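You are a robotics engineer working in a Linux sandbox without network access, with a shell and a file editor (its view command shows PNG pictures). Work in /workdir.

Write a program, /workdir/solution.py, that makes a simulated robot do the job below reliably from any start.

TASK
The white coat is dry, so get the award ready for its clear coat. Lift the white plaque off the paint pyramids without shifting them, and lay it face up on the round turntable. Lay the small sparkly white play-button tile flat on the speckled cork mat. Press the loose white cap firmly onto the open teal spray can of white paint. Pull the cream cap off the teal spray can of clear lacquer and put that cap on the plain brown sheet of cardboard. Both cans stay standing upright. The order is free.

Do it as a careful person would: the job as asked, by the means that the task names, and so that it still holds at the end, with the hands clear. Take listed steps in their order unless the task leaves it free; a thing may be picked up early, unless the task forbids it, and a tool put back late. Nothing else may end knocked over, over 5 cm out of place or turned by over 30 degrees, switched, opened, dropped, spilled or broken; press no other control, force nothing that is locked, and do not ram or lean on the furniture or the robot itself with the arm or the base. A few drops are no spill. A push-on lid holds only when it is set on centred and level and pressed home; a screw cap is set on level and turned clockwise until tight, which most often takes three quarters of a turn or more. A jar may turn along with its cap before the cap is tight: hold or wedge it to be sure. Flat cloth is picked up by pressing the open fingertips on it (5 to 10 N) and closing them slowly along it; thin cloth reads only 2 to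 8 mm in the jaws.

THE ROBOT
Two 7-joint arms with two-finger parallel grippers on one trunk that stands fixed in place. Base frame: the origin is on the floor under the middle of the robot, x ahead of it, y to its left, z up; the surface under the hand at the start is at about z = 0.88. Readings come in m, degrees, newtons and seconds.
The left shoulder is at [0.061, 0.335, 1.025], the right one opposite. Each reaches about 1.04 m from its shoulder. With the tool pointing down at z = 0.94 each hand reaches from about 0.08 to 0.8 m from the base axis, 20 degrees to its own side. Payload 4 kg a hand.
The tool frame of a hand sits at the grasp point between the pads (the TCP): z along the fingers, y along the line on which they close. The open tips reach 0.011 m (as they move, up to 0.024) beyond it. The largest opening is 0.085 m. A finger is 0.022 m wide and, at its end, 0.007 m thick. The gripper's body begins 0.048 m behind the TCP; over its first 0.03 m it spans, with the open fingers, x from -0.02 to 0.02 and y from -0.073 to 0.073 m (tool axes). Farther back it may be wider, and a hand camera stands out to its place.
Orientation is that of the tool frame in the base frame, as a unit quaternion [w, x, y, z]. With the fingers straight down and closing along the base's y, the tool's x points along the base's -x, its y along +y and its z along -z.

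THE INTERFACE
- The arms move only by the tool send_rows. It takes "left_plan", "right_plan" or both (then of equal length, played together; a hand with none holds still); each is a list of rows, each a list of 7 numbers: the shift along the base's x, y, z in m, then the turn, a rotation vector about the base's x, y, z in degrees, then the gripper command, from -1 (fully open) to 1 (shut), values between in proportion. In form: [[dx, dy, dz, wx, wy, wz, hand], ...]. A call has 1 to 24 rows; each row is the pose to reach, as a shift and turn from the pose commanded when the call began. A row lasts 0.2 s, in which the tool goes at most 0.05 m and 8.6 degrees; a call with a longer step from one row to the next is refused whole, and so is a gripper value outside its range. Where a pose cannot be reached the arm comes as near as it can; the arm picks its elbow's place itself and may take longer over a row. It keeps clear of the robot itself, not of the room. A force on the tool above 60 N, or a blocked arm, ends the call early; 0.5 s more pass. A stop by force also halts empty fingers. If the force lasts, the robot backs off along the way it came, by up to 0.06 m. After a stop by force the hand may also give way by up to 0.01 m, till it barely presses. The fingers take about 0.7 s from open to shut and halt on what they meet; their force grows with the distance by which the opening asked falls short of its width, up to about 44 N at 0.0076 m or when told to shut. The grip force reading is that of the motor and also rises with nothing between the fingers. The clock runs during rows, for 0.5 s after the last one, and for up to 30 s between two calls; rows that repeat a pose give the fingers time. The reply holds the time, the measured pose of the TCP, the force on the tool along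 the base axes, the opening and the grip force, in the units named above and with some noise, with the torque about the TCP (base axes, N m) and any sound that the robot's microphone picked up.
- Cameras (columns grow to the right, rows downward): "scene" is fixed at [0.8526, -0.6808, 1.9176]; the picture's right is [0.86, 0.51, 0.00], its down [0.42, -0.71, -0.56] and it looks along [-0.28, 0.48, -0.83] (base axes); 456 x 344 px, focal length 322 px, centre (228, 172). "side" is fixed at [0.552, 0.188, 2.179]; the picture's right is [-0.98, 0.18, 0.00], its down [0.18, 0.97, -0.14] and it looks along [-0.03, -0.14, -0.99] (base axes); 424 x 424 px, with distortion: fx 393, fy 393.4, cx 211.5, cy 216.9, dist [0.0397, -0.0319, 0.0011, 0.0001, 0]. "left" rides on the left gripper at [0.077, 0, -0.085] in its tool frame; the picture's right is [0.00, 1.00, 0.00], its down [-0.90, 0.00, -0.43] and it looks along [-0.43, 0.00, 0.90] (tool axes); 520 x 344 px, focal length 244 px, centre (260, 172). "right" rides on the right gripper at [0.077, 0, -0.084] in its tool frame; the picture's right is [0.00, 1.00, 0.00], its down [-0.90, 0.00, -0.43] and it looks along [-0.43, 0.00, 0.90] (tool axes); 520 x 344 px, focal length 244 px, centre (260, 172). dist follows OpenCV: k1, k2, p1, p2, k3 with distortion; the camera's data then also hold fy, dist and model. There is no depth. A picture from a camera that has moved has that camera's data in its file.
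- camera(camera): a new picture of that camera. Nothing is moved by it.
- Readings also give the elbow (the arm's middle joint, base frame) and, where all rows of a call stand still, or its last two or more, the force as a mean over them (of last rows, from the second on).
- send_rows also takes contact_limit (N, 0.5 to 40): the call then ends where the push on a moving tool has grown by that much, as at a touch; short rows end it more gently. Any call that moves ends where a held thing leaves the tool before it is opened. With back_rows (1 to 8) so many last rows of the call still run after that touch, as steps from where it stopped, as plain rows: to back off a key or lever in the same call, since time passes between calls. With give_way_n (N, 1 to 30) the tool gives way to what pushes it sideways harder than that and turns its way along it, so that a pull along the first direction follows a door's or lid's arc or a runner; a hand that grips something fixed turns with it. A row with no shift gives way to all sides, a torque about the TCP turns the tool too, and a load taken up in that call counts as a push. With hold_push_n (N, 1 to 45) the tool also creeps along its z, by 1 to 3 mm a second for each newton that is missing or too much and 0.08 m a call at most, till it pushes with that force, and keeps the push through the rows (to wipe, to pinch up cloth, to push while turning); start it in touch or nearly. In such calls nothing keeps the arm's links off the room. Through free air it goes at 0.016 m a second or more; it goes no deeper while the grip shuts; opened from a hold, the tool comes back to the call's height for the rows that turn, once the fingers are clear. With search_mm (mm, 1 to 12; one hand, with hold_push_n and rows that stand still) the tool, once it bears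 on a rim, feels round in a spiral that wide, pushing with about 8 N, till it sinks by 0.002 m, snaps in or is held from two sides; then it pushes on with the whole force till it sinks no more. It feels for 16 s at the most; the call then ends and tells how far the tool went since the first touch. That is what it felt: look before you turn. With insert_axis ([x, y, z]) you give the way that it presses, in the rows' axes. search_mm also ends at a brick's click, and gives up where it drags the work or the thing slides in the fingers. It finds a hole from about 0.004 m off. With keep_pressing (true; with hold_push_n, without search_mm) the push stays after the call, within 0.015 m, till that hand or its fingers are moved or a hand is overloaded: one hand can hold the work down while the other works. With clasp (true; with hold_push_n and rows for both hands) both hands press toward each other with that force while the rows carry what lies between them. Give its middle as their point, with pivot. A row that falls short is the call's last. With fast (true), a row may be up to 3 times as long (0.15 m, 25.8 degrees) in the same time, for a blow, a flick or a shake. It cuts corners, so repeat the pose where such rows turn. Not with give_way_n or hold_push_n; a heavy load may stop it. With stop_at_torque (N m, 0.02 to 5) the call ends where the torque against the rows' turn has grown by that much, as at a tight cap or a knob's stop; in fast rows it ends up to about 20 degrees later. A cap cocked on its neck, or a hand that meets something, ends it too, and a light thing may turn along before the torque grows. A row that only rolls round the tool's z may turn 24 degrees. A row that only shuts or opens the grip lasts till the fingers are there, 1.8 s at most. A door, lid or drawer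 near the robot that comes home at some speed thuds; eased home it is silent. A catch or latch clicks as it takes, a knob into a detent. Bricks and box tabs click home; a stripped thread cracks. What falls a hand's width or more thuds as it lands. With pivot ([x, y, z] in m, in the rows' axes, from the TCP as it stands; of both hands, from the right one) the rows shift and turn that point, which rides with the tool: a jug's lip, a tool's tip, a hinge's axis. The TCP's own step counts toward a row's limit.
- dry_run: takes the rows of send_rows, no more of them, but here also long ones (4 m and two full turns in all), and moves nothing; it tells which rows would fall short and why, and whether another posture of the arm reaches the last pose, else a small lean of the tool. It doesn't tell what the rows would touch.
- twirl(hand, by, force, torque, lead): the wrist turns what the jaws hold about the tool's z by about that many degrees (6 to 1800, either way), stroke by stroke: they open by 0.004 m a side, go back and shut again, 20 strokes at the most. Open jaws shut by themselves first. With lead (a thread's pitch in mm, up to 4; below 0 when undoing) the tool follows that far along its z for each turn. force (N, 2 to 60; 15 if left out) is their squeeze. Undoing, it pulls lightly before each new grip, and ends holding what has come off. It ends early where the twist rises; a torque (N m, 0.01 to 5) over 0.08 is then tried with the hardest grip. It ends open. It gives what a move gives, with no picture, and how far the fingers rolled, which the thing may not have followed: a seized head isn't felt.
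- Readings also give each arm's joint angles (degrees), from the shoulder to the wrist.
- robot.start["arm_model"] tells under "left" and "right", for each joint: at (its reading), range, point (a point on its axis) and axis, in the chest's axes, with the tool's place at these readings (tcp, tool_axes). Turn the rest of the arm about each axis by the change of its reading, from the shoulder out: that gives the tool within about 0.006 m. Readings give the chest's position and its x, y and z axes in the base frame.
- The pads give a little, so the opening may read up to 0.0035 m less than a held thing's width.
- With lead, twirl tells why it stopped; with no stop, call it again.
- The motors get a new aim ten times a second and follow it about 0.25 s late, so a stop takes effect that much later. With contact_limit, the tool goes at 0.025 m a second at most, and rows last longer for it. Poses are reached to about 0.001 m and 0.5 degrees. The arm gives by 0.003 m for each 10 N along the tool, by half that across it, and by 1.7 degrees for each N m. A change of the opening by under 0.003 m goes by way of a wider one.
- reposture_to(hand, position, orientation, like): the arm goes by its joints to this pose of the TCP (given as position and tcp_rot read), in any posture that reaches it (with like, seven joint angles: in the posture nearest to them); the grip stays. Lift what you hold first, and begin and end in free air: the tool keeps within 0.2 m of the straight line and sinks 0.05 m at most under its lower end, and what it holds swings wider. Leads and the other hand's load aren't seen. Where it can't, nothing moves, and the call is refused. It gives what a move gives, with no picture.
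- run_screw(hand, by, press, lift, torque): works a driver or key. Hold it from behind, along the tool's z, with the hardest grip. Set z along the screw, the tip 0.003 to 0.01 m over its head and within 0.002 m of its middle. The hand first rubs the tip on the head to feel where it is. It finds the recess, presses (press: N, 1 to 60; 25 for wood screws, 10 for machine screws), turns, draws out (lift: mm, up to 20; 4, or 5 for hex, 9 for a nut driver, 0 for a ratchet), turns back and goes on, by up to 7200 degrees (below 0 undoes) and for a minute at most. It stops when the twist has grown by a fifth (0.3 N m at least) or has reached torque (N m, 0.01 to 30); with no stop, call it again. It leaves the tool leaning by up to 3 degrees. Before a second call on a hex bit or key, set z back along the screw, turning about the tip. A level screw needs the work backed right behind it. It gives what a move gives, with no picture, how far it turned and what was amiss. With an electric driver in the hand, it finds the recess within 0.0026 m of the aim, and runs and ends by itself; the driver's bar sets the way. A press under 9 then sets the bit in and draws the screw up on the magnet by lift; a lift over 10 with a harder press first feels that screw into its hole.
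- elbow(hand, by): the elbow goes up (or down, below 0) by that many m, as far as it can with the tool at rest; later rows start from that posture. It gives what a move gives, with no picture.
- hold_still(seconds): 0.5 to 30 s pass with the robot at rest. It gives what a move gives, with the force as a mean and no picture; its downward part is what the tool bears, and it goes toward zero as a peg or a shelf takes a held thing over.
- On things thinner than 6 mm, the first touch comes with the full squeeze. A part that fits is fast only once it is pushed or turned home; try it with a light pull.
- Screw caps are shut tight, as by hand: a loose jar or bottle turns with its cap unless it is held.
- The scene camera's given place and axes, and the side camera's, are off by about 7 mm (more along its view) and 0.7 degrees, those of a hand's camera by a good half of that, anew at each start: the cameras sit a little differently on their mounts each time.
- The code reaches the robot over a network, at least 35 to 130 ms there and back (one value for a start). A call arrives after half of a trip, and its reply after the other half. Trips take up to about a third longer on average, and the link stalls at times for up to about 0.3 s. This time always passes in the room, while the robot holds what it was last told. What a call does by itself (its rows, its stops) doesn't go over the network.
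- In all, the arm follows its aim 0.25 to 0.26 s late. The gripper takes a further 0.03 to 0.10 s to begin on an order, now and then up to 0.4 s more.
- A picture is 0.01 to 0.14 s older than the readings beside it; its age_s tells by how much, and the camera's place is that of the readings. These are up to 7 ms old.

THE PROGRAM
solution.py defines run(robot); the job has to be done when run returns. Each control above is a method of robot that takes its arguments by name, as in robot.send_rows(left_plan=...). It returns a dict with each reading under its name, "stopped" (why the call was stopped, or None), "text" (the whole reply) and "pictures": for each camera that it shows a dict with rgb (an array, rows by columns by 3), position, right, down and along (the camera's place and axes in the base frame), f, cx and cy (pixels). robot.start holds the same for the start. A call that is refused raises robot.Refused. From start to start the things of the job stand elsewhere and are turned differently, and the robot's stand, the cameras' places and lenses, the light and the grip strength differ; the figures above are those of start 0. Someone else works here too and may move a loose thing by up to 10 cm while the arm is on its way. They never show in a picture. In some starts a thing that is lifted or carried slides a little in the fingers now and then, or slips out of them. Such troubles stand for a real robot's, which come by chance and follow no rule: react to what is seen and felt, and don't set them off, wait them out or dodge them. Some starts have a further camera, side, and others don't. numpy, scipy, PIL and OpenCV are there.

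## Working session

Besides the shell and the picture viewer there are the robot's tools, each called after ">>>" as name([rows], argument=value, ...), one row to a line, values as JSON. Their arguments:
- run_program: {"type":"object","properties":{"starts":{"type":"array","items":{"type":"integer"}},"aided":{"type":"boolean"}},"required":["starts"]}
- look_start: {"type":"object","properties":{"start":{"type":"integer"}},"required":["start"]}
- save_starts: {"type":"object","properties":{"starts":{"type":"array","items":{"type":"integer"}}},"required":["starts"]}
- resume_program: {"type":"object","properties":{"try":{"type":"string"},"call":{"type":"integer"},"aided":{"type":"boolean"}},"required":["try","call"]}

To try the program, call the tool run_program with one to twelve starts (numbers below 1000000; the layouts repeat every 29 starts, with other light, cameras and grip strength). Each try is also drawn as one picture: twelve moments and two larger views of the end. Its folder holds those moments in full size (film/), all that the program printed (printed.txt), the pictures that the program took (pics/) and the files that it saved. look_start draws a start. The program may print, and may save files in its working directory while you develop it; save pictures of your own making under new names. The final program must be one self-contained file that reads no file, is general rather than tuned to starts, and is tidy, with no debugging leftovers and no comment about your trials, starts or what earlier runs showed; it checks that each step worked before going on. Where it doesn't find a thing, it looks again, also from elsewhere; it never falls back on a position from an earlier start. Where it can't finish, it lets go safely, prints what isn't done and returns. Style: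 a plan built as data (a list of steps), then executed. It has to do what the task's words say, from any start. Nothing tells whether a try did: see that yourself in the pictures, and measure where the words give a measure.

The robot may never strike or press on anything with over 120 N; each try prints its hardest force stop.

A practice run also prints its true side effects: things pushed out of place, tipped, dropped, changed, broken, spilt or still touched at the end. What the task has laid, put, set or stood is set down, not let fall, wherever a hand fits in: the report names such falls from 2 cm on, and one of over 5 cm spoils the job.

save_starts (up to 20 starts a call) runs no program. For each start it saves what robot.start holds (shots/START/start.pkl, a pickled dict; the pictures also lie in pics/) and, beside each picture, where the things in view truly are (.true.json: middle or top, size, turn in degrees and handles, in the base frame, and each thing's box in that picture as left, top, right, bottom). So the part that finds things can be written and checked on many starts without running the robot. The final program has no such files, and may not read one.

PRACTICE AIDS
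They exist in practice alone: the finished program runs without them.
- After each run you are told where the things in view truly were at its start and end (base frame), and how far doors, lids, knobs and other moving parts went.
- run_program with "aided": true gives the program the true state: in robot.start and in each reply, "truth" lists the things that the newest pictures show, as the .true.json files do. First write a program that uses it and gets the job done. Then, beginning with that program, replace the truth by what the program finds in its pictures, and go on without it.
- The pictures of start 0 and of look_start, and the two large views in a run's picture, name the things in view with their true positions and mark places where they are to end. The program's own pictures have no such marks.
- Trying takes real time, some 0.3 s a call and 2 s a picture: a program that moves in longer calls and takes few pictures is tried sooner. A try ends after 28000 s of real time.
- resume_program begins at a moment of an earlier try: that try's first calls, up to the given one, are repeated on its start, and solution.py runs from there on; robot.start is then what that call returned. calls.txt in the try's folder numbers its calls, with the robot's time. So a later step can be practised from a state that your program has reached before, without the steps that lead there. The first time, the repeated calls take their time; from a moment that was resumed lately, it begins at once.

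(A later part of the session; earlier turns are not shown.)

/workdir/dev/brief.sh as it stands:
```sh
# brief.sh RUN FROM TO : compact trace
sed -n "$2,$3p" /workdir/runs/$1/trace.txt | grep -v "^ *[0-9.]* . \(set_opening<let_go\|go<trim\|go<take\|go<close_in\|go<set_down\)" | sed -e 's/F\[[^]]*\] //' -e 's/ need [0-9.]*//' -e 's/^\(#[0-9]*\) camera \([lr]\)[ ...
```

>>> run_program(starts=[115,144,173,124,125,135,142,143,119,131,133,139], aided=true)

```text
start 115: the program ran to its end; ended at 376 s after 262 calls; force stops 0; side effects: none; picture: runs/022_start115/film.png
truly, at the start (base frame, m): painted plaque middle [0.489, -0.073, 0.936], turned -90.0 degrees; turntable top [0.36, -0.3, 0.909], turned -90.0 degrees; opal play button middle [0.262, 0.049, 0.883], turned -13.0 degrees; cork mat top [0.33, 0.459, 0.885], turned 1.0 degrees; white paint spray can middle [0.449, 0.128, 0.97], turned 75.0 degrees; lacquer spray can middle [0.672, -0.626, 0.97], turned -44.0 degrees; cardboard scrap middle [0.428, -0.683, 0.881], turned -106.0 degrees; white paint nozzle middle [0.449, 0.128, 1.072], slid to -0.0 (shut 0.0, open 0.003); turntable plate middle [0.36, -0.3, 0.902], turned to 0.0 degrees (shut 0.0, open 360.0); spray can cap middle [0.34, 0.15, 0.905], turned -90.0 degrees; paint pyramid middle [0.443, -0.135, 0.903], turned -79.0 degrees; paint pyramid middle [0.426, -0.03, 0.903], turned -91.0 degrees; paint pyramid middle [0.548, -0.02, 0.903], turned -52.0 degrees; paint pyramid middle [0.567, -0.134, 0.903], turned -82.0 degrees; used tape loop middle [0.521, -0.334, 0.888], turned -95.0 degrees
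truly, at the end (base frame, m): painted plaque middle [0.361, -0.3, 0.918], turned -90.0 degrees; turntable top [0.36, -0.3, 0.909], turned -90.0 degrees; opal play button middle [0.329, 0.461, 0.888], turned -12.0 degrees; cork mat top [0.33, 0.459, 0.885], turned 1.0 degrees; white paint spray can middle [0.45, 0.128, 0.97], turned 73.0 degrees; lacquer spray can middle [0.672, -0.628, 0.97], turned -45.0 degrees; cardboard scrap middle [0.428, -0.683, 0.881], turned -106.0 degrees; spray can cap middle [0.428, -0.685, 0.906], turned -41.0 degrees; cork mat middle [0.33, 0.459, 0.882], turned 3.0 degrees; mixing cup middle [0.525, 0.515, 0.908], turned -90.0 degrees; lacquer nozzle middle [0.672, -0.628, 1.072], slid to -0.0 (shut 0.0, open 0.003); resin mould middle [0.54, 0.675, 0.888], turned -90.0 degrees; turntable plate middle [0.36, -0.3, 0.902], turned to 0.0 degrees (shut 0.0, open 360.0)
truly, parts that move: white paint nozzle slides from 0 (shut) to 3 (open) mm: -0 at the start, -0 to -0 on the way, -0 at the end; turntable plate turns from 0 (shut) to 360 (open) degrees: 0 at the start, 0 to 0.1 on the way, 0 at the end; glue gun switch slides from 0 (shut) to 8 (open) mm: 0 at the start, 0 to 0 on the way, 0 at the end; glue gun trigger slides from 0 (shut) to 10 (open) mm: -0 at the start, -0 to -0 on the way, -0 at the end; lacquer nozzle slides from 0 (shut) to 3 (open) mm: -0 at the start, -0 to -0 on the way, -0 at the end

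start 144: the program ran to its end; ended at 670 s after 479 calls; force stops 1, the hardest at 60 N; side effects: cork mat was pushed out of place; picture: runs/022_start144/film.png
truly, at the start (base frame, m): painted plaque middle [0.489, -0.073, 0.936], turned -90.0 degrees; turntable top [0.36, -0.3, 0.909], turned -90.0 degrees; opal play button middle [0.262, 0.049, 0.883], turned -13.0 degrees; cork mat top [0.33, 0.459, 0.885], turned 1.0 degrees; white paint spray can middle [0.449, 0.128, 0.97], turned 75.0 degrees; lacquer spray can middle [0.672, -0.626, 0.97], turned -44.0 degrees; cardboard scrap middle [0.428, -0.683, 0.881], turned -106.0 degrees; white paint nozzle middle [0.449, 0.128, 1.072], slid to -0.0 (shut 0.0, open 0.003); spray can cap middle [0.34, 0.15, 0.905], turned -90.0 degrees; paint pyramid middle [0.426, -0.03, 0.903], turned -91.0 degrees; paint pyramid middle [0.548, -0.02, 0.903], turned -52.0 degrees; turntable plate middle [0.36, -0.3, 0.902], turned to 0.0 degrees (shut 0.0, open 360.0); paint pyramid middle [0.443, -0.135, 0.903], turned -79.0 degrees; paint pyramid middle [0.567, -0.134, 0.903], turned -82.0 degrees; used tape loop middle [0.521, -0.334, 0.888], turned -95.0 degrees
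truly, at the end (base frame, m): painted plaque middle [0.361, -0.301, 0.918], turned -90.0 degrees; turntable top [0.36, -0.3, 0.909], turned -90.0 degrees; opal play button middle [0.322, 0.406, 0.888], turned 53.0 degrees; cork mat top [0.323, 0.408, 0.885], turned 9.0 degrees; white paint spray can middle [0.449, 0.128, 0.97], turned 75.0 degrees; lacquer spray can middle [0.674, -0.625, 0.97], turned -44.0 degrees; cardboard scrap middle [0.428, -0.683, 0.881], turned -106.0 degrees; spray can cap middle [0.429, -0.686, 0.906], turned -41.0 degrees; cork mat middle [0.323, 0.408, 0.882], turned 10.0 degrees; mixing cup middle [0.525, 0.515, 0.908], turned -90.0 degrees; lacquer nozzle middle [0.674, -0.625, 1.072], slid to -0.0 (shut 0.0, open 0.003); resin mould middle [0.54, 0.675, 0.888], turned -90.0 degrees; turntable plate middle [0.36, -0.3, 0.902], turned to -0.2 degrees (shut 0.0, open 360.0)
truly, parts that move: white paint nozzle slides from 0 (shut) to 3 (open) mm: -0 at the start, -0 to -0 on the way, -0 at the end; turntable plate turns from 0 (shut) to 360 (open) degrees: 0 at the start, -0.2 to 0 on the way, -0.2 at the end; glue gun switch slides from 0 (shut) to 8 (open) mm: 0 at the start, 0 to 0 on the way, 0 at the end; lacquer nozzle slides from 0 (shut) to 3 (open) mm: -0 at the start, -0 to -0 on the way, -0 at the end
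Trouble: the tile has slipped from the fingers.
Trouble: the tile has slipped from the fingers.
Trouble: the left hand gets no hold of the tile.
Trouble: the tile has slipped from the fingers.
Trouble: the tile has slipped from the fingers.
Trouble: the tile has slipped from the fingers.

start 173: the program ran to its end; ended at 350 s after 247 calls; force stops 0; side effects: none; picture: runs/022_start173/film.png
truly, at the start (base frame, m): painted plaque middle [0.489, -0.073, 0.936], turned -90.0 degrees; turntable top [0.36, -0.3, 0.909], turned -90.0 degrees; opal play button middle [0.262, 0.049, 0.883], turned -13.0 degrees; cork mat top [0.33, 0.459, 0.885], turned 1.0 degrees; white paint spray can middle [0.449, 0.128, 0.97], turned 75.0 degrees; lacquer spray can middle [0.672, -0.626, 0.97], turned -44.0 degrees; cardboard scrap middle [0.428, -0.683, 0.881], turned -106.0 degrees; white paint nozzle middle [0.449, 0.128, 1.072], slid to -0.0 (shut 0.0, open 0.003); spray can cap middle [0.34, 0.15, 0.905], turned -90.0 degrees; turntable plate middle [0.36, -0.3, 0.902], turned to 0.0 degrees (shut 0.0, open 360.0); paint pyramid middle [0.443, -0.135, 0.903], turned -79.0 degrees; paint pyramid middle [0.426, -0.03, 0.903], turned -91.0 degrees; used tape loop middle [0.521, -0.334, 0.888], turned -95.0 degrees; paint pyramid middle [0.567, -0.134, 0.903], turned -82.0 degrees; paint pyramid middle [0.548, -0.02, 0.903], turned -52.0 degrees
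truly, at the end (base frame, m): painted plaque middle [0.36, -0.3, 0.918], turned -90.0 degrees; turntable top [0.36, -0.3, 0.909], turned -90.0 degrees; opal play button middle [0.329, 0.461, 0.888], turned -13.0 degrees; cork mat top [0.33, 0.459, 0.885], turned 1.0 degrees; white paint spray can middle [0.448, 0.128, 0.97], turned 74.0 degrees; lacquer spray can middle [0.675, -0.625, 0.97], turned -44.0 degrees; cardboard scrap middle [0.428, -0.683, 0.881], turned -106.0 degrees; spray can cap middle [0.428, -0.685, 0.906], turned -41.0 degrees; cork mat middle [0.33, 0.459, 0.882], turned 3.0 degrees; mixing cup middle [0.525, 0.515, 0.908], turned -90.0 degrees; lacquer nozzle middle [0.675, -0.625, 1.072], slid to -0.0 (shut 0.0, open 0.003); resin mould middle [0.54, 0.675, 0.888], turned -90.0 degrees; turntable plate middle [0.36, -0.3, 0.902], turned to -0.4 degrees (shut 0.0, open 360.0)
truly, parts that move: white paint nozzle slides from 0 (shut) to 3 (open) mm: -0 at the start, -0 to -0 on the way, -0 at the end; turntable plate turns from 0 (shut) to 360 (open) degrees: 0 at the start, -0.4 to 0 on the way, -0.4 at the end; glue gun switch slides from 0 (shut) to 8 (open) mm: 0 at the start, 0 to 0 on the way, 0 at the end; glue gun trigger slides from 0 (shut) to 10 (open) mm: -0 at the start, -0 to -0 on the way, -0 at the end; lacquer nozzle slides from 0 (shut) to 3 (open) mm: -0 at the start, -0 to -0 on the way, -0 at the end

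start 124: the program ran to its end; ended at 526 s after 344 calls; force stops 0; side effects: none; picture: runs/022_start124/film.png
truly, at the start (base frame, m): painted plaque middle [0.589, -0.073, 0.936], turned -90.0 degrees; turntable top [0.46, -0.3, 0.909], turned -90.0 degrees; opal play button middle [0.349, 0.082, 0.883], turned 78.0 degrees; cork mat top [0.442, 0.577, 0.885], turned 77.0 degrees; white paint spray can middle [0.57, 0.199, 0.97], turned -74.0 degrees; lacquer spray can middle [0.784, -0.495, 0.97], turned 54.0 degrees; cardboard scrap middle [0.506, -0.534, 0.881], turned 98.0 degrees; white paint nozzle middle [0.57, 0.199, 1.072], slid to -0.0 (shut 0.0, open 0.003); spray can cap middle [0.44, 0.15, 0.905], turned -90.0 degrees; turntable plate middle [0.46, -0.3, 0.902], turned to 0.0 degrees (shut 0.0, open 360.0); paint pyramid middle [0.543, -0.135, 0.903], turned -79.0 degrees; paint pyramid middle [0.526, -0.03, 0.903], turned -91.0 degrees; paint pyramid middle [0.667, -0.134, 0.903], turned -82.0 degrees; paint pyramid middle [0.648, -0.02, 0.903], turned -52.0 degrees
truly, at the end (base frame, m): painted plaque middle [0.462, -0.3, 0.918], turned -90.0 degrees; turntable top [0.46, -0.3, 0.909], turned -90.0 degrees; opal play button middle [0.443, 0.579, 0.888], turned 122.0 degrees; cork mat top [0.442, 0.577, 0.885], turned 77.0 degrees; white paint spray can middle [0.57, 0.199, 0.97], turned -73.0 degrees; lacquer spray can middle [0.779, -0.489, 0.97], turned 31.0 degrees; cardboard scrap middle [0.506, -0.534, 0.881], turned 98.0 degrees; cork mat middle [0.442, 0.577, 0.882], turned 79.0 degrees; spray can cap middle [0.505, -0.531, 0.906], turned 41.0 degrees
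truly, parts that move: white paint nozzle slides from 0 (shut) to 3 (open) mm: -0 at the start, -0 to -0 on the way, -0 at the end; turntable plate turns from 0 (shut) to 360 (open) degrees: 0 at the start, 0 to 0.1 on the way, 0.1 at the end; lacquer nozzle slides from 0 (shut) to 3 (open) mm: -0 at the start, -0 to -0 on the way, -0 at the end
Trouble: the white cap has slipped from the fingers.

start 125: the program ran to its end; ended at 332 s after 243 calls; force stops 0; side effects: none; picture: runs/022_start125/film.png
truly, at the start (base frame, m): painted plaque middle [0.439, -0.023, 0.936], turned -90.0 degrees; turntable top [0.31, -0.25, 0.909], turned -90.0 degrees; opal play button middle [0.264, 0.076, 0.883], turned -19.0 degrees; cork mat top [0.297, 0.496, 0.885], turned 165.0 degrees; white paint spray can middle [0.541, 0.322, 0.97], turned -37.0 degrees; lacquer spray can middle [0.668, -0.545, 0.97], turned -171.0 degrees; cardboard scrap middle [0.339, -0.596, 0.881], turned 175.0 degrees; white paint nozzle middle [0.541, 0.322, 1.072], slid to -0.0 (shut 0.0, open 0.003); paint pyramid middle [0.393, -0.085, 0.903], turned -79.0 degrees; turntable plate middle [0.31, -0.25, 0.902], turned to 0.0 degrees (shut 0.0, open 360.0); spray can cap middle [0.29, 0.2, 0.905], turned -90.0 degrees; paint pyramid middle [0.376, 0.02, 0.903], turned -91.0 degrees; paint pyramid middle [0.517, -0.084, 0.903], turned -82.0 degrees; used tape loop middle [0.471, -0.284, 0.888], turned -95.0 degrees; paint pyramid middle [0.498, 0.03, 0.903], turned -52.0 degrees
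truly, at the end (base frame, m): painted plaque middle [0.309, -0.251, 0.918], turned -90.0 degrees; turntable top [0.31, -0.25, 0.909], turned -90.0 degrees; opal play button middle [0.297, 0.495, 0.888], turned -19.0 degrees; cork mat top [0.297, 0.496, 0.885], turned 165.0 degrees; white paint spray can middle [0.541, 0.322, 0.97], turned -37.0 degrees; lacquer spray can middle [0.669, -0.545, 0.97], turned -173.0 degrees; cardboard scrap middle [0.339, -0.596, 0.881], turned 175.0 degrees; spray can cap middle [0.338, -0.597, 0.906], turned 159.0 degrees; cork mat middle [0.297, 0.496, 0.882], turned 166.0 degrees; mixing cup middle [0.475, 0.565, 0.908], turned -90.0 degrees; white paint nozzle middle [0.541, 0.322, 1.072], slid to -0.0 (shut 0.0, open 0.003); spray can cap middle [0.541, 0.322, 1.061], turned -92.0 degrees; resin mould middle [0.49, 0.725, 0.888], turned -90.0 degrees; hot glue gun middle [0.625, 0.615, 0.949], turned 180.0 degrees
truly, parts that move: white paint nozzle slides from 0 (shut) to 3 (open) mm: -0 at the start, -0 to -0 on the way, -0 at the end; turntable plate turns from 0 (shut) to 360 (open) degrees: 0 at the start, -0.2 to 0 on the way, -0.2 at the end; glue gun switch slides from 0 (shut) to 8 (open) mm: 0 at the start, 0 to 0 on the way, 0 at the end; glue gun trigger slides from 0 (shut) to 10 (open) mm: -0 at the start, -0 to -0 on the way, -0 at the end; lacquer nozzle slides from 0 (shut) to 3 (open) mm: -0 at the start, -0 to -0 on the way, -0 at the end

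start 135: the program ran to its end; ended at 346 s after 246 calls; force stops 0; side effects: none; picture: runs/022_start135/film.png
truly, at the start (base frame, m): painted plaque middle [0.539, -0.023, 0.936], turned -90.0 degrees; turntable top [0.41, -0.25, 0.909], turned -90.0 degrees; opal play button middle [0.34, 0.091, 0.883], turned 51.0 degrees; cork mat top [0.396, 0.403, 0.885], turned 94.0 degrees; white paint spray can middle [0.68, 0.203, 0.97], turned -172.0 degrees; lacquer spray can middle [0.604, -0.55, 0.97], turned -127.0 degrees; cardboard scrap middle [0.395, -0.631, 0.881], turned 166.0 degrees; spray can cap middle [0.39, 0.2, 0.905], turned -90.0 degrees; turntable plate middle [0.41, -0.25, 0.902], turned to 0.0 degrees (shut 0.0, open 360.0); paint pyramid middle [0.476, 0.02, 0.903], turned -91.0 degrees; paint pyramid middle [0.493, -0.085, 0.903], turned -79.0 degrees; white paint nozzle middle [0.68, 0.203, 1.072], slid to -0.0 (shut 0.0, open 0.003); paint pyramid middle [0.598, 0.03, 0.903], turned -52.0 degrees; paint pyramid middle [0.617, -0.084, 0.903], turned -82.0 degrees; used tape loop middle [0.571, -0.284, 0.888], turned -95.0 degrees; cork mat middle [0.396, 0.403, 0.882], turned 95.0 degrees
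truly, at the end (base frame, m): painted plaque middle [0.41, -0.252, 0.918], turned -90.0 degrees; turntable top [0.41, -0.25, 0.909], turned -91.0 degrees; opal play button middle [0.396, 0.405, 0.888], turned 101.0 degrees; cork mat top [0.396, 0.403, 0.885], turned 94.0 degrees; white paint spray can middle [0.68, 0.203, 0.97], turned -172.0 degrees; lacquer spray can middle [0.605, -0.551, 0.97], turned -126.0 degrees; cardboard scrap middle [0.395, -0.631, 0.881], turned 166.0 degrees; spray can cap middle [0.39, -0.63, 0.906], turned -120.0 degrees; cork mat middle [0.396, 0.403, 0.882], turned 95.0 degrees; mixing cup middle [0.575, 0.565, 0.908], turned -90.0 degrees
truly, parts that move: turntable plate turns from 0 (shut) to 360 (open) degrees: 0 at the start, -0.8 to 0 on the way, -0.8 at the end; white paint nozzle slides from 0 (shut) to 3 (open) mm: -0 at the start, -0 to -0 on the way, -0 at the end; glue gun switch slides from 0 (shut) to 8 (open) mm: 0 at the start, 0 to 0 on the way, 0 at the end; lacquer nozzle slides from 0 (shut) to 3 (open) mm: -0 at the start, -0 to -0 on the way, -0 at the end

start 142: the program ran to its end; ended at 438 s after 290 calls; force stops 0; side effects: none; picture: runs/022_start142/film.png
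truly, at the start (base frame, m): painted plaque middle [0.589, -0.023, 0.936], turned -90.0 degrees; turntable top [0.46, -0.25, 0.909], turned -90.0 degrees; opal play button middle [0.426, 0.1, 0.883], turned 60.0 degrees; cork mat top [0.483, 0.364, 0.885], turned 175.0 degrees; white paint spray can middle [0.72, 0.208, 0.97], turned -171.0 degrees; lacquer spray can middle [0.651, -0.625, 0.97], turned -36.0 degrees; cardboard scrap middle [0.463, -0.677, 0.881], turned -5.0 degrees; turntable plate middle [0.46, -0.25, 0.902], turned to 0.0 degrees (shut 0.0, open 360.0); spray can cap middle [0.44, 0.2, 0.905], turned -90.0 degrees; paint pyramid middle [0.543, -0.085, 0.903], turned -79.0 degrees; paint pyramid middle [0.526, 0.02, 0.903], turned -91.0 degrees; used tape loop middle [0.621, -0.283, 0.888], turned -95.0 degrees; white paint nozzle middle [0.72, 0.208, 1.072], slid to -0.0 (shut 0.0, open 0.003); paint pyramid middle [0.667, -0.084, 0.903], turned -82.0 degrees; cork mat middle [0.483, 0.364, 0.882], turned 177.0 degrees; paint pyramid middle [0.648, 0.03, 0.903], turned -52.0 degrees
truly, at the end (base frame, m): painted plaque middle [0.46, -0.25, 0.918], turned -90.0 degrees; turntable top [0.46, -0.25, 0.909], turned -90.0 degrees; opal play button middle [0.482, 0.364, 0.888], turned 94.0 degrees; cork mat top [0.483, 0.364, 0.885], turned 175.0 degrees; white paint spray can middle [0.72, 0.208, 0.97], turned -171.0 degrees; lacquer spray can middle [0.653, -0.626, 0.97], turned -35.0 degrees; cardboard scrap middle [0.463, -0.677, 0.881], turned -5.0 degrees; spray can cap middle [0.464, -0.677, 0.906], turned -28.0 degrees; cork mat middle [0.483, 0.364, 0.882], turned 177.0 degrees; mixing cup middle [0.625, 0.565, 0.908], turned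 -90.0 degrees
truly, parts that move: turntable plate turns from 0 (shut) to 360 (open) degrees: 0 at the start, 0 to 0.1 on the way, -0 at the end; white paint nozzle slides from 0 (shut) to 3 (open) mm: -0 at the start, -0 to -0 on the way, -0 at the end; glue gun switch slides from 0 (shut) to 8 (open) mm: 0 at the start, 0 to 0 on the way, 0 at the end; lacquer nozzle slides from 0 (shut) to 3 (open) mm: -0 at the start, -0 to -0 on the way, -0 at the end
Trouble: the white cap has slipped from the fingers.

start 143: the program ran to its end; ended at 325 s after 248 calls; force stops 0; side effects: none; picture: runs/022_start143/film.png
truly, at the start (base frame, m): painted plaque middle [0.589, -0.023, 0.936], turned -90.0 degrees; turntable top [0.46, -0.25, 0.909], turned -90.0 degrees; opal play button middle [0.377, 0.102, 0.883], turned -150.0 degrees; cork mat top [0.574, 0.387, 0.885], turned -85.0 degrees; white paint spray can middle [0.61, 0.186, 0.97], turned 13.0 degrees; lacquer spray can middle [0.621, -0.499, 0.97], turned 54.0 degrees; cardboard scrap middle [0.417, -0.517, 0.881], turned -107.0 degrees; white paint nozzle middle [0.61, 0.186, 1.072], slid to -0.0 (shut 0.0, open 0.003); turntable plate middle [0.46, -0.25, 0.902], turned to 0.0 degrees (shut 0.0, open 360.0); spray can cap middle [0.44, 0.2, 0.905], turned -90.0 degrees; paint pyramid middle [0.543, -0.085, 0.903], turned -79.0 degrees; paint pyramid middle [0.526, 0.02, 0.903], turned -91.0 degrees; used tape loop middle [0.621, -0.284, 0.888], turned -95.0 degrees; paint pyramid middle [0.667, -0.084, 0.903], turned -82.0 degrees; paint pyramid middle [0.648, 0.03, 0.903], turned -52.0 degrees
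truly, at the end (base frame, m): painted plaque middle [0.46, -0.25, 0.918], turned -90.0 degrees; turntable top [0.46, -0.25, 0.909], turned -90.0 degrees; opal play button middle [0.573, 0.387, 0.888], turned -149.0 degrees; cork mat top [0.574, 0.387, 0.885], turned -85.0 degrees; white paint spray can middle [0.61, 0.186, 0.97], turned 13.0 degrees; lacquer spray can middle [0.623, -0.501, 0.97], turned 54.0 degrees; cardboard scrap middle [0.417, -0.517, 0.881], turned -107.0 degrees; spray can cap middle [0.418, -0.52, 0.906], turned 57.0 degrees; mixing cup middle [0.625, 0.565, 0.908], turned -90.0 degrees
truly, parts that move: white paint nozzle slides from 0 (shut) to 3 (open) mm: -0 at the start, -0 to -0 on the way, -0 at the end; turntable plate turns from 0 (shut) to 360 (open) degrees: 0 at the start, -0.2 to 0 on the way, -0.2 at the end; glue gun trigger slides from 0 (shut) to 10 (open) mm: -0 at the start, -0 to -0 on the way, -0 at the end; lacquer nozzle slides from 0 (shut) to 3 (open) mm: -0 at the start, -0 to -0 on the way, -0 at the end

start 119: the program ran to its end; ended at 277 s after 181 calls; force stops 0; side effects: none; picture: runs/022_start119/film.png
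truly, at the start (base frame, m): painted plaque middle [0.539, -0.023, 0.936], turned -90.0 degrees; turntable top [0.41, -0.25, 0.909], turned -90.0 degrees; opal play button middle [0.524, 0.139, 0.883], turned 6.0 degrees; cork mat top [0.407, 0.429, 0.885], turned -86.0 degrees; white paint spray can middle [0.624, 0.298, 0.97], turned 25.0 degrees; lacquer spray can middle [0.762, -0.325, 0.97], turned 71.0 degrees; cardboard scrap middle [0.511, -0.533, 0.881], turned 15.0 degrees; spray can cap middle [0.39, 0.2, 0.905], turned -90.0 degrees; paint pyramid middle [0.493, -0.085, 0.903], turned -79.0 degrees; turntable plate middle [0.41, -0.25, 0.902], turned to 0.0 degrees (shut 0.0, open 360.0); paint pyramid middle [0.476, 0.02, 0.903], turned -91.0 degrees; white paint nozzle middle [0.624, 0.298, 1.072], slid to -0.0 (shut 0.0, open 0.003); paint pyramid middle [0.617, -0.084, 0.903], turned -82.0 degrees; paint pyramid middle [0.598, 0.03, 0.903], turned -52.0 degrees; used tape loop middle [0.571, -0.284, 0.888], turned -95.0 degrees; cork mat middle [0.407, 0.429, 0.882], turned -84.0 degrees
truly, at the end (base frame, m): painted plaque middle [0.411, -0.25, 0.918], turned -90.0 degrees; turntable top [0.41, -0.25, 0.909], turned -90.0 degrees; opal play button middle [0.406, 0.43, 0.888], turned 6.0 degrees; cork mat top [0.407, 0.429, 0.885], turned -86.0 degrees; white paint spray can middle [0.624, 0.298, 0.97], turned 25.0 degrees; lacquer spray can middle [0.762, -0.325, 0.97], turned 71.0 degrees; cardboard scrap middle [0.511, -0.533, 0.881], turned 15.0 degrees; spray can cap middle [0.513, -0.532, 0.906], turned 77.0 degrees; cork mat middle [0.407, 0.429, 0.882], turned -84.0 degrees; mixing cup middle [0.575, 0.565, 0.908], turned -90.0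 degrees
truly, parts that move: turntable plate turns from 0 (shut) to 360 (open) degrees: 0 at the start, -0.1 to 0 on the way, -0.1 at the end; white paint nozzle slides from 0 (shut) to 3 (open) mm: -0 at the start, -0 to -0 on the way, -0 at the end; glue gun switch slides from 0 (shut) to 8 (open) mm: 0 at the start, 0 to 0 on the way, 0 at the end; glue gun trigger slides from 0 (shut) to 10 (open) mm: -0 at the start, -0 to -0 on the way, -0 at the end; lacquer nozzle slides from 0 (shut) to 3 (open) mm: -0 at the start, -0 to -0 on the way, -0 at the end

start 131: the program ran to its end; ended at 279 s after 184 calls; force stops 0; side effects: none; picture: runs/022_start131/film.png
truly, at the start (base frame, m): painted plaque middle [0.539, -0.073, 0.936], turned -90.0 degrees; turntable top [0.41, -0.3, 0.909], turned -90.0 degrees; opal play button middle [0.328, 0.053, 0.883], turned 79.0 degrees; cork mat top [0.381, 0.367, 0.885], turned -97.0 degrees; white paint spray can middle [0.539, 0.125, 0.97], turned 90.0 degrees; lacquer spray can middle [0.753, -0.317, 0.97], turned -90.0 degrees; cardboard scrap middle [0.43, -0.737, 0.881], turned -45.0 degrees; white paint nozzle middle [0.539, 0.125, 1.072], slid to -0.0 (shut 0.0, open 0.003); spray can cap middle [0.39, 0.15, 0.905], turned -90.0 degrees; paint pyramid middle [0.476, -0.03, 0.903], turned -91.0 degrees; paint pyramid middle [0.493, -0.135, 0.903], turned -79.0 degrees; turntable plate middle [0.41, -0.3, 0.902], turned to 0.0 degrees (shut 0.0, open 360.0); cork mat middle [0.381, 0.367, 0.882], turned -96.0 degrees; paint pyramid middle [0.598, -0.02, 0.903], turned -52.0 degrees; paint pyramid middle [0.617, -0.134, 0.903], turned -82.0 degrees; used tape loop middle [0.571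, -0.333, 0.888], turned -95.0 degrees
truly, at the end (base frame, m): painted plaque middle [0.411, -0.3, 0.918], turned -90.0 degrees; turntable top [0.41, -0.3, 0.909], turned -90.0 degrees; opal play button middle [0.38, 0.37, 0.888], turned 96.0 degrees; cork mat top [0.381, 0.367, 0.885], turned -97.0 degrees; white paint spray can middle [0.539, 0.125, 0.97], turned 90.0 degrees; lacquer spray can middle [0.754, -0.316, 0.97], turned -89.0 degrees; cardboard scrap middle [0.43, -0.737, 0.881], turned -45.0 degrees; spray can cap middle [0.432, -0.737, 0.906], turned -93.0 degrees; cork mat middle [0.381, 0.367, 0.882], turned -96.0 degrees; mixing cup middle [0.575, 0.515, 0.908], turned -90.0 degrees; resin mould middle [0.59, 0.675, 0.888], turned -90.0 degrees; turntable plate middle [0.41, -0.3, 0.902], turned to -0.1 degrees (shut 0.0, open 360.0)
truly, parts that move: white paint nozzle slides from 0 (shut) to 3 (open) mm: -0 at the start, -0 to -0 on the way, -0 at the end; turntable plate turns from 0 (shut) to 360 (open) degrees: 0 at the start, -0.1 to 0 on the way, -0.1 at the end; glue gun switch slides from 0 (shut) to 8 (open) mm: 0 at the start, 0 to 0 on the way, 0 at the end; lacquer nozzle slides from 0 (shut) to 3 (open) mm: -0 at the start, -0 to -0 on the way, -0 at the end

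start 133: the program ran to its end; ended at 262 s after 183 calls; force stops 0; side effects: none; picture: runs/022_start133/film.png
truly, at the start (base frame, m): painted plaque middle [0.439, 0.077, 0.936], turned -90.0 degrees; turntable top [0.31, -0.15, 0.909], turned -90.0 degrees; opal play button middle [0.261, 0.181, 0.883], turned 0.0 degrees; cork mat top [0.287, 0.541, 0.885], turned 92.0 degrees; white paint spray can middle [0.534, 0.272, 0.97], turned 50.0 degrees; lacquer spray can middle [0.466, -0.506, 0.97], turned -130.0 degrees; cardboard scrap middle [0.297, -0.548, 0.881], turned -8.0 degrees; white paint nozzle middle [0.534, 0.272, 1.072], slid to -0.0 (shut 0.0, open 0.003); turntable plate middle [0.31, -0.15, 0.902], turned to 0.0 degrees (shut 0.0, open 360.0); spray can cap middle [0.29, 0.3, 0.905], turned -90.0 degrees; paint pyramid middle [0.393, 0.015, 0.903], turned -79.0 degrees; paint pyramid middle [0.376, 0.12, 0.903], turned -91.0 degrees; used tape loop middle [0.471, -0.184, 0.888], turned -95.0 degrees; paint pyramid middle [0.498, 0.13, 0.903], turned -52.0 degrees; paint pyramid middle [0.517, 0.016, 0.903], turned -82.0 degrees; cork mat middle [0.287, 0.541, 0.882], turned 94.0 degrees
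truly, at the end (base frame, m): painted plaque middle [0.31, -0.149, 0.918], turned -90.0 degrees; turntable top [0.31, -0.15, 0.909], turned -90.0 degrees; opal play button middle [0.287, 0.541, 0.888], turned 0.0 degrees; cork mat top [0.287, 0.541, 0.885], turned 92.0 degrees; white paint spray can middle [0.534, 0.272, 0.97], turned 50.0 degrees; lacquer spray can middle [0.467, -0.506, 0.97], turned -129.0 degrees; cardboard scrap middle [0.297, -0.548, 0.881], turned -8.0 degrees; lacquer nozzle middle [0.467, -0.506, 1.072], slid to -0.0 (shut 0.0, open 0.003); spray can cap middle [0.299, -0.548, 0.906], turned -179.0 degrees; cork mat middle [0.287, 0.541, 0.882], turned 94.0 degrees; mixing cup middle [0.475, 0.665, 0.908], turned -90.0 degrees; spray can cap middle [0.534, 0.272, 1.061], turned -88.0 degrees; grey primer spray can middle [0.235, -0.95, 0.97], turned -75.0 degrees; resin mould middle [0.49, 0.825, 0.888], turned -90.0 degrees; hot glue gun middle [0.625, 0.715, 0.949], turned 180.0 degrees
truly, parts that move: white paint nozzle slides from 0 (shut) to 3 (open) mm: -0 at the start, -0 to -0 on the way, -0 at the end; turntable plate turns from 0 (shut) to 360 (open) degrees: 0 at the start, 0 to 0.1 on the way, 0 at the end; glue gun switch slides from 0 (shut) to 8 (open) mm: 0 at the start, 0 to 0 on the way, 0 at the end; glue gun trigger slides from 0 (shut) to 10 (open) mm: -0 at the start, -0 to -0 on the way, -0 at the end; lacquer nozzle slides from 0 (shut) to 3 (open) mm: -0 at the start, -0 to -0 on the way, -0 at the end

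start 139: the program ran to its end; ended at 347 s after 251 calls; force stops 0; side effects: none; picture: runs/022_start139/film.png
truly, at the start (base frame, m): painted plaque middle [0.489, -0.073, 0.936], turned -90.0 degrees; turntable top [0.36, -0.3, 0.909], turned -90.0 degrees; opal play button middle [0.3, 0.06, 0.883], turned -11.0 degrees; cork mat top [0.42, 0.36, 0.885], turned -92.0 degrees; white paint spray can middle [0.604, 0.137, 0.97], turned 52.0 degrees; lacquer spray can middle [0.596, -0.597, 0.97], turned -134.0 degrees; cardboard scrap middle [0.322, -0.624, 0.881], turned 59.0 degrees; white paint nozzle middle [0.604, 0.137, 1.072], slid to -0.0 (shut 0.0, open 0.003); spray can cap middle [0.34, 0.15, 0.905], turned -90.0 degrees; turntable plate middle [0.36, -0.3, 0.902], turned to 0.0 degrees (shut 0.0, open 360.0); paint pyramid middle [0.426, -0.03, 0.903], turned -91.0 degrees; paint pyramid middle [0.443, -0.135, 0.903], turned -79.0 degrees; paint pyramid middle [0.548, -0.02, 0.903], turned -52.0 degrees; cork mat middle [0.42, 0.36, 0.882], turned -90.0 degrees; used tape loop middle [0.521, -0.333, 0.888], turned -95.0 degrees; paint pyramid middle [0.567, -0.134, 0.903], turned -82.0 degrees
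truly, at the end (base frame, m): painted plaque middle [0.36, -0.3, 0.918], turned -90.0 degrees; turntable top [0.36, -0.3, 0.909], turned -90.0 degrees; opal play button middle [0.42, 0.36, 0.888], turned -11.0 degrees; cork mat top [0.42, 0.36, 0.885], turned -91.0 degrees; white paint spray can middle [0.604, 0.137, 0.97], turned 52.0 degrees; lacquer spray can middle [0.6, -0.598, 0.97], turned -135.0 degrees; cardboard scrap middle [0.322, -0.624, 0.881], turned 59.0 degrees; spray can cap middle [0.324, -0.622, 0.906], turned -147.0 degrees; lacquer nozzle middle [0.6, -0.598, 1.072], slid to -0.0 (shut 0.0, open 0.003); mixing cup middle [0.525, 0.515, 0.908], turned -90.0 degrees; resin mould middle [0.54, 0.675, 0.888], turned -90.0 degrees; cork mat middle [0.42, 0.36, 0.882], turned -90.0 degrees; turntable plate middle [0.36, -0.3, 0.902], turned to -0.2 degrees (shut 0.0, open 360.0)
truly, parts that move: white paint nozzle slides from 0 (shut) to 3 (open) mm: -0 at the start, -0 to -0 on the way, -0 at the end; turntable plate turns from 0 (shut) to 360 (open) degrees: 0 at the start, -0.2 to 0 on the way, -0.2 at the end; glue gun switch slides from 0 (shut) to 8 (open) mm: 0 at the start, 0 to 0 on the way, 0 at the end; lacquer nozzle slides from 0 (shut) to 3 (open) mm: -0 at the start, -0 to -0 on the way, -0 at the end
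```

```bash
cd /workdir/dev; grep -n "^>>\|60 N\|above" ../runs/022_start144/trace.txt | cut -c1-200; n=$(grep -n "lay_tile" ../runs/022_start144/trace.txt | head -1 | cut -d: -f1); sed -n "$n,175p" ../runs/022_start144/trace.txt | sed -e 's/ J\[[^]]*\] Esag[^ ]*//' -e 's/ need [0-9.]*//' -e 's/\(<[a-z_]*<[a-z_]*\)<[a-z_<]*/\1/' | cut -c1-185
```

```text
77:>> Trouble: the tile has slipped from the fingers.
105:>> Trouble: the tile has slipped from the fingers.
128: 192.3 L set_opening<take<lay_tile n2 p[0.313, 0.3212, 0.9199] h-10 t1 F[-1.0, 1.2, 10.6] op0.024 J[17, 2, 19, 130, -5, 46, 16] Esag0.00,gap0.135  stopped in row 1 (left hand): the force on the to
160:>> Trouble: the left hand gets no hold of the tile.
197:>> Trouble: the tile has slipped from the fingers.
226:>> Trouble: the tile has slipped from the fingers.
275:>> Trouble: the tile has slipped from the fingers.
513:>> Done: press the white cap onto the can of white paint
514:>> Done: lay the tile on the cork mat
515:>> Done: lay the plaque on the turntable
516:>> Done: pull the cream cap off the can of lacquer
517:>> Done: put the cream cap on the cardboard
518:>> Done: leave the can of lacquer standing in its place
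  94.0 L go<travel<choose n12 p[0.2627, 0.0507, 0.9977] h-13 t-0 F[-1.4, 0.0, 0.6] op0.0853  
#20 camera left picture<look<look tile
   = look OK [0.74] moved 0.6 tile mid [0.2621, 0.0495, 0.8827] yaw 167 lean 0.0 err 0.1,0.5,-0.3 truetilt 0
  95.3 L go<close_in<approach n1 p[0.2615, 0.0512, 0.9572] h-13 t-0 F[0.6, -0.4, -0.9] op0.0853  
#21 camera left picture<look<look tile
   = look OK [0.74] moved 0.7 tile mid [0.2614, 0.0496, 0.8827] yaw 167 lean 0.0 err -0.6,0.6,-0.3 truetilt 0
  96.7 L go<take<lay_tile n1 p[0.26, 0.0506, 0.9405] h-13 t-0 F[1.9, 0.3, -0.3] op0.0853  
  99.0 L feel<take<lay_tile n9 p[0.2613, 0.0512, 0.8969] h-13 t-0 F[-0.4, -0.5, 0.2] op0.0853  
  99.8 L go<trim<take n1 p[0.2614, 0.051, 0.8971] h-13 t-0 F[0.1, 0.6, 0.0] op0.0853  
 100.6 L go<trim<take n1 p[0.2619, 0.0491, 0.899] h-13 t-0 F[-0.6, 0.8, -0.5] op0.0853  
 101.8 L set_opening<take<lay_tile n2 p[0.2619, 0.0491, 0.8989] h-13 t-0 F[1.2, 0.3, -0.7] op0.069  
 103.1 L set_opening<take<lay_tile n2 p[0.262, 0.0491, 0.8992] h-13 t-0 F[-0.6, 0.2, 2.7] op0.0648  
 104.1 L go<lift<lay_tile n2 p[0.2611, 0.0484, 0.9123] h-13 t-0 F[-0.6, -1.1, -0.5] op0.0648  
#22 camera left picture<look_in_hand<lift tile [tile [0.262, 0.049, 0.883]->[0.261, 0.048, 0.897] yaw -13.0 tilt 0]
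   = look_in_hand OK [0.67 0.66] moved 2.3 tile mid [0.2624, 0.049, 0.8972] yaw 167 lean 0.0 err 1.4,1.0,0.2 truetilt 0
 107.7 L go<travel<carry n16 p[0.2938, 0.2388, 0.9213] h-12 t-1 F[0.5, -0.9, 0.0] op0.0002  stopped in row 9 (left hand): the held thing left the tool; the commanded pose is now the mea
>> Trouble: the tile has slipped from the fingers.
 108.7 L go<withdraw<empty_hand n2 p[0.2941, 0.2395, 0.981] h-12 t-1 F[0.1, 0.0, -0.2] op0.0002  
 110.4 L set_opening<empty_hand n2 p[0.2944, 0.239, 0.9811] h-12 t-1 F[-0.8, 0.2, -0.4] op0.0853  
 113.7 L go<travel<overlook n12 p[0.2585, 0.3078, 1.1699] h-62 t15 F[-0.3, 0.0, -0.2] op0.0853  
 115.4 L raise_elbow<travel<overlook n0 p[0.2587, 0.3078, 1.17] h-62 t15 F[-0.3, 0.7, -0.4] op0.0853  
#23 camera left picture<find<approach tile [tile [0.261, 0.048, 0.897]->[0.292, 0.224, 0.883] yaw -11.0 tilt 0]
 117.2 L go<travel<overlook n5 p[0.2082, 0.3319, 1.1511] h-48 t25 F[0.3, 0.8, -0.1] op0.0853  
 119.3 L raise_elbow<travel<overlook n0 p[0.2082, 0.3312, 1.1512] h-47 t25 F[-0.1, -0.5, -0.5] op0.0853  
#24 camera left picture<find<approach tile
 122.4 L go<travel<overlook n11 p[0.2196, 0.215, 1.1684] h18 t15 F[0.3, 0.7, 0.7] op0.0853  
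 126.0 L raise_elbow<travel<overlook n0 p[0.2196, 0.2152, 1.1684] h17 t15 F[-0.4, -0.1, -0.1] op0.0853  
#25 camera left picture<find<approach tile
   = search OK [0.81 0.77 0.32] moved 27.7 tile mid [0.2921, 0.2248, 0.8828] yaw 169 lean 0.0 err 0.1,0.8,-0.2 truetilt 0
 139.7 L go<travel<choose n10 p[0.29, 0.2239, 0.9964] h-11 t-0 F[0.1, -0.4, 0.7] op0.0853  
#26 camera left picture<look<look tile
   = look OK [0.75] moved 0.1 tile mid [0.2921, 0.2248, 0.8828] yaw 169 lean 0.0 err 0.1,0.8,-0.2 truetilt 0
 141.5 L go<close_in<approach n1 p[0.2902, 0.2248, 0.9576] h-11 t-0 F[0.8, -0.2, 0.3] op0.0853  
#27 camera left picture<look<look tile
   = look OK [0.75] moved 0.3 tile mid [0.2924, 0.2251, 0.8828] yaw 169 lean 0.0 err 0.4,1.1,-0.2 truetilt 0
 143.3 L go<take<lay_tile n1 p[0.2908, 0.2245, 0.9427] h-11 t-0 F[-1.2, -0.7, -0.1] op0.0853  
 145.6 L feel<take<lay_tile n9 p[0.2917, 0.2245, 0.8976] h-11 t0 F[0.0, 0.0, -0.6] op0.0853  
 146.4 L go<trim<take n1 p[0.2918, 0.2245, 0.8978] h-11 t0 F[-0.4, 0.2, 0.7] op0.0853  
 147.6 L set_opening<take<lay_tile n2 p[0.2918, 0.2245, 0.8978] h-11 t0 F[0.2, 0.1, 0.0] op0.0695  
 149.3 L set_opening<take<lay_tile n2 p[0.2918, 0.2244, 0.898] h-11 t0 F[-0.4, 0.1, -1.1] op0.0648  
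 150.2 L go<lift<lay_tile n2 p[0.2912, 0.2239, 0.9114] h-11 t0 F[1.0, -0.2, 0.3] op0.0648  
#28 camera left picture<look_in_hand<lift tile [tile [0.292, 0.224, 0.883]->[0.292, 0.224, 0.897] yaw -11.0 tilt 0]
   = look_in_hand OK [0.69 0.62] moved 0.5 tile mid [0.2914, 0.2245, 0.8958] yaw 169 lean 0.0 err -0.6,0.5,-1.2 truetilt 0
 153.7 L go<travel<carry n10 p[0.3216, 0.4078, 0.9214] h-11 t-0 F[-0.1, -0.1, -0.1] op0.0  stopped in row 9 (left hand): the held thing left the tool; the commanded pose is now the meas
>> Trouble: the tile has slipped from the fingers.
 154.6 L go<withdraw<empty_hand n2 p[0.3233, 0.4065, 0.9814] h-11 t-0 F[-0.3, -0.2, 0.1] op0.0  
 156.4 L set_opening<empty_hand n2 p[0.3235, 0.4065, 0.9811] h-11 t-0 F[-0.5, -0.6, -0.3] op0.0853  
 158.8 L go<travel<overlook n8 p[0.253, 0.4391, 1.1705] h-25 t15 F[-0.1, 0.7, -0.1] op0.0853  
 160.2 L raise_elbow<travel<overlook n0 p[0.2529, 0.4391, 1.1704] h-24 t15 F[-0.6, -0.2, -0.3] op0.0853  
#29 camera left picture<find<approach tile [tile [0.292, 0.224, 0.897]->[0.308, 0.317, 0.886] yaw -10.0 tilt 4]
 163.3 L go<travel<overlook n11 p[0.2256, 0.3242, 1.152] h40 t25 F[0.8, -0.1, 1.5] op0.0853  
 165.8 L raise_elbow<travel<overlook n0 p[0.226, 0.3243, 1.1516] h40 t25 F[-0.2, 0.8, 0.2] op0.0853  
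#30 camera left picture<find<approach tile
 167.6 L go<travel<overlook n5 p[0.278, 0.3441, 1.1696] h55 t15 F[-0.2, 0.0, -0.3] op0.0853  
#31 camera left picture<find<approach tile
   = search OK [0.80 0.78 0.78] moved 94.7 tile mid [0.3084, 0.3174, 0.8828] yaw 170 lean 0.0 err 0.4,0.4,-3.2 truetilt 4
 181.3 L go<travel<choose n14 p[0.3074, 0.3158, 0.9988] h-10 t-0 F[-0.6, 0.3, 0.4] op0.0853  
#32 camera left picture<look<look tile
   = look OK [0.61] moved 0.8 tile mid [0.308, 0.3181, 0.8828] yaw 170 lean 0.0 err 0.0,1.1,-3.2 truetilt 4
 183.1 L go<close_in<approach n1 p[0.3077, 0.3166, 0.9575] h-10 t-0 F[-0.2, 0.6, 0.1] op0.0853  
#33 camera left picture<look<look tile
   = look OK [0.57] moved 0.2 tile mid [0.3079, 0.3183, 0.8828] yaw 170 lean 0.0 err -0.1,1.3,-3.2 truetilt 4
 184.8 L go<take<lay_tile n1 p[0.3073, 0.3167, 0.9425] h-10 t0 F[0.0, -0.4, 1.0] op0.0853  
 187.2 L feel<take<lay_tile n9 p[0.3073, 0.3174, 0.8983] h-10 t0 F[0.3, 0.4, 0.9] op0.0853  
 187.9 L go<trim<take n1 p[0.3072, 0.3173, 0.8985] h-10 t0 F[0.2, -0.1, 0.4] op0.0853  
 188.7 L go<trim<take n1 p[0.3075, 0.3183, 0.8971] h-10 t0 F[0.8, -0.2, -0.5] op0.0853  
 189.9 L set_opening<take<lay_tile n2 p[0.3086, 0.319, 0.9008] h-10 t0 F[-0.2, 0.6, 9.1] op0.0702  
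 192.3 L set_opening<take<lay_tile n2 p[0.313, 0.3212, 0.9199] h-10 t1 F[-1.0, 1.2, 10.6] op0.024  stopped in row 1 (left hand): the force on the tool passed its limit at 60 N (the read
 194.6 L set_opening<take<lay_tile n2 p[0.3127, 0.3217, 0.9201] h-10 t0 F[0.1, -0.2, -0.8] op0.0848  
 195.5 L go<take<lay_tile n2 p[0.3061, 0.3172, 0.945] h-9 t0 F[0.9, -0.8, 0.0] op0.0848  
 196.5 L go<withdraw<take n2 p[0.3056, 0.3174, 0.995] h-9 t0 F[1.1, 0.1, -0.7] op0.0848  
 197.4 L go<travel<choose n1 p[0.3305, 0.3131, 0.9938] h-9 t-0 F[-0.1, -0.8, -0.4] op0.0848  
#34 camera left picture<look<look tile [tile [0.308, 0.317, 0.886]->[0.309, 0.299, 0.886] yaw -10.0 tilt 4] [mat [0.33, 0.459, 0.882]->[0.327, 0.45, 0.882] yaw 5.0 tilt 0]
   = look OK [0.64 0.48 0.28] moved 18.9 tile mid [0.309, 0.2994, 0.8828] yaw 170 lean 0.0 err -0.0,0.4,-3.2 truetilt 4
 199.3 L go<close_in<approach n1 p[0.3328, 0.2952, 0.9555] h-10 t-0 F[0.3, -0.1, 0.3] op0.0848  
#35 camera left picture<look<look tile
   = look OK [0.59] moved 0.5 tile mid [0.3087, 0.2998, 0.8828] yaw 170 lean 0.0 err -0.3,0.8,-3.2 truetilt 4
 201.1 L go<take<lay_tile n1 p[0.3327, 0.2962, 0.9399] h-10 t-0 F[-0.5, -0.1, 0.1] op0.0848  
 203.8 L feel<take<lay_tile n9 p[0.3315, 0.296, 0.897] h-10 t-0 F[-0.4, -0.4, 1.5] op0.0852  stopped in row 9 (left hand): the force on the tool changed by as much as was asked; the com
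 204.6 L go<trim<take n1 p[0.3315, 0.296, 0.8971] h-10 t-0 F[-0.6, -0.6, 1.1] op0.0848  
 205.9 L set_opening<take<lay_tile n2 p[0.3339, 0.2968, 0.901] h-10 t0 F[2.3, 1.9, 10.1] op0.0706  
 208.0 L set_opening<take<lay_tile n2 p[0.3359, 0.2971, 0.9094] h-9 t0 F[1.1, 4.5, 28.7] op0.0371  
 211.4 L set_opening<take<lay_tile n2 p[0.3372, 0.2968, 0.9132] h-9 t0 F[0.1, -1.3, -0.2] op0.0853  
 212.5 L go<take<lay_tile n3 p[0.332, 0.2956, 0.9479] h-10 t0 F[-0.6, 0.5, 0.3] op0.0853  
 213.5 L go<withdraw<take n2 p[0.3342, 0.295, 0.9991] h-10 t0 F[0.4, -1.0, -0.1] op0.0853  
 214.4 L go<travel<choose n1 p[0.3341, 0.2951, 0.9992] h-10 t0 F[0.8, 0.0, -0.7] op0.0853  
#36 camera left picture<look<look tile [tile [0.309, 0.299, 0.886]->[0.308, 0.287, 0.886] yaw -6.0 tilt 4] [mat [0.327, 0.45, 0.882]->[0.325, 0.434, 0.882] yaw 7.0 tilt 0]
   = look OK [0.62] moved 11.7 tile mid [0.3079, 0.2881, 0.8828] yaw 174 lean 0.0 err -0.1,1.1,-3.2 truetilt 4
 216.2 L go<close_in<approach n1 p[0.3329, 0.2853, 0.9591] h-6 t-0 F[0.3, -0.6, -0.5] op0.0853  
#37 camera left picture<look<look tile
   = look OK [0.58] moved 0.1 tile mid [0.3078, 0.2882, 0.8828] yaw 174 lean 0.0 err -0.2,1.2,-3.2 truetilt 4
 218.0 L go<take<lay_tile n1 p[0.3324, 0.2858, 0.9448] h-6 t-0 F[0.4, 0.4, -0.3] op0.0853  
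 220.4 L feel<take<lay_tile n9 p[0.3326, 0.2848, 0.8972] h-6 t-0 F[-0.2, 0.0, 0.4] op0.0853  
 221.2 L go<trim<take n1 p[0.3328, 0.2849, 0.8975] h-6 t-0 F[-1.2, 0.0, -0.1] op0.0853  
 222.5 L set_opening<take<lay_tile n2 p[0.3346, 0.2861, 0.901] h-6 t0 F[-0.5, 1.7, 8.2] op0.0701  
 224.5 L set_opening<take<lay_tile n2 p[0.3372, 0.2864, 0.909] h-6 t0 F[0.7, 5.4, 25.5] op0.0342  
 227.3 L set_opening<take<lay_tile n2 p[0.3381, 0.2863, 0.9097] h-6 t0 F[0.0, 0.7, 0.3] op0.0851  
 228.4 L go<take<lay_tile n3 p[0.3319, 0.286, 0.948] h-6 t0 F[-1.4, 0.9, 0.2] op0.0851  
 229.4 L go<withdraw<take n2 p[0.3318, 0.285, 0.9972] h-6 t0 F[-0.2, 0.5, 0.7] op0.0851  
>> Trouble: the left hand gets no hold of the tile.
 230.3 L go<travel<choose n1 p[0.3073, 0.2876, 0.9978] h-6 t0 F[0.2, -0.4, -0.1] op0.0851  
#38 camera left picture<look<look tile [tile [0.308, 0.287, 0.886]->[0.297, 0.263, 0.886] yaw -13.0 tilt 3] [mat [0.325, 0.434, 0.882]->[0.323, 0.421, 0.882] yaw 9.0 tilt 0]
   = look OK [0.65 0.25 0.22] moved 27.2 tile mid [0.2966, 0.2634, 0.8828] yaw 167 lean 0.0 err -0.4,0.4,-3.2 truetilt 3
 232.2 L go<travel<choose n1 p[0.2956, 0.2625, 0.9978] h-13 t0 F[0.9, -0.3, -0.1] op0.0851  
#39 camera left picture<look<look tile
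   = look OK [0.61] moved 0.5 tile mid [0.2963, 0.2637, 0.8828] yaw 167 lean 0.0 err -0.7,0.7,-3.2 truetilt 3
 234.0 L go<close_in<approach n1 p[0.2971, 0.2632, 0.9577] h-13 t-0 F[-0.3, 0.0, -0.2] op0.0851  
#40 camera left picture<look<look tile
   = look OK [0.58] moved 0.5 tile mid [0.2967, 0.264, 0.8828] yaw 167 lean 0.0 err -0.3,1.0,-3.2 truetilt 3
 235.7 L go<take<lay_tile n1 p[0.2977, 0.2641, 0.9426] h-13 t-0 F[1.2, 0.9, 0.0] op0.0851  
 238.0 L feel<take<lay_tile n9 p[0.2978, 0.263, 0.8974] h-13 t-0 F[0.1, -0.1, 0.2] op0.0851  
 238.8 L go<trim<take n1 p[0.2977, 0.263, 0.8976] h-13 t-0 F[-0.8, -0.4, 0.2] op0.0851  
 239.6 L go<trim<take n1 p[0.2954, 0.2638, 0.8977] h-13 t-0 F[0.1, 0.5, 0.4] op0.0851  
 240.8 L set_opening<take<lay_tile n2 p[0.2976, 0.2643, 0.9012] h-13 t0 F[2.0, 0.5, 9.0] op0.07  
 242.6 L set_opening<take<lay_tile n2 p[0.2988, 0.2647, 0.9091] h-13 t1 F[-0.1, 5.7, 25.9] op0.0369  
```

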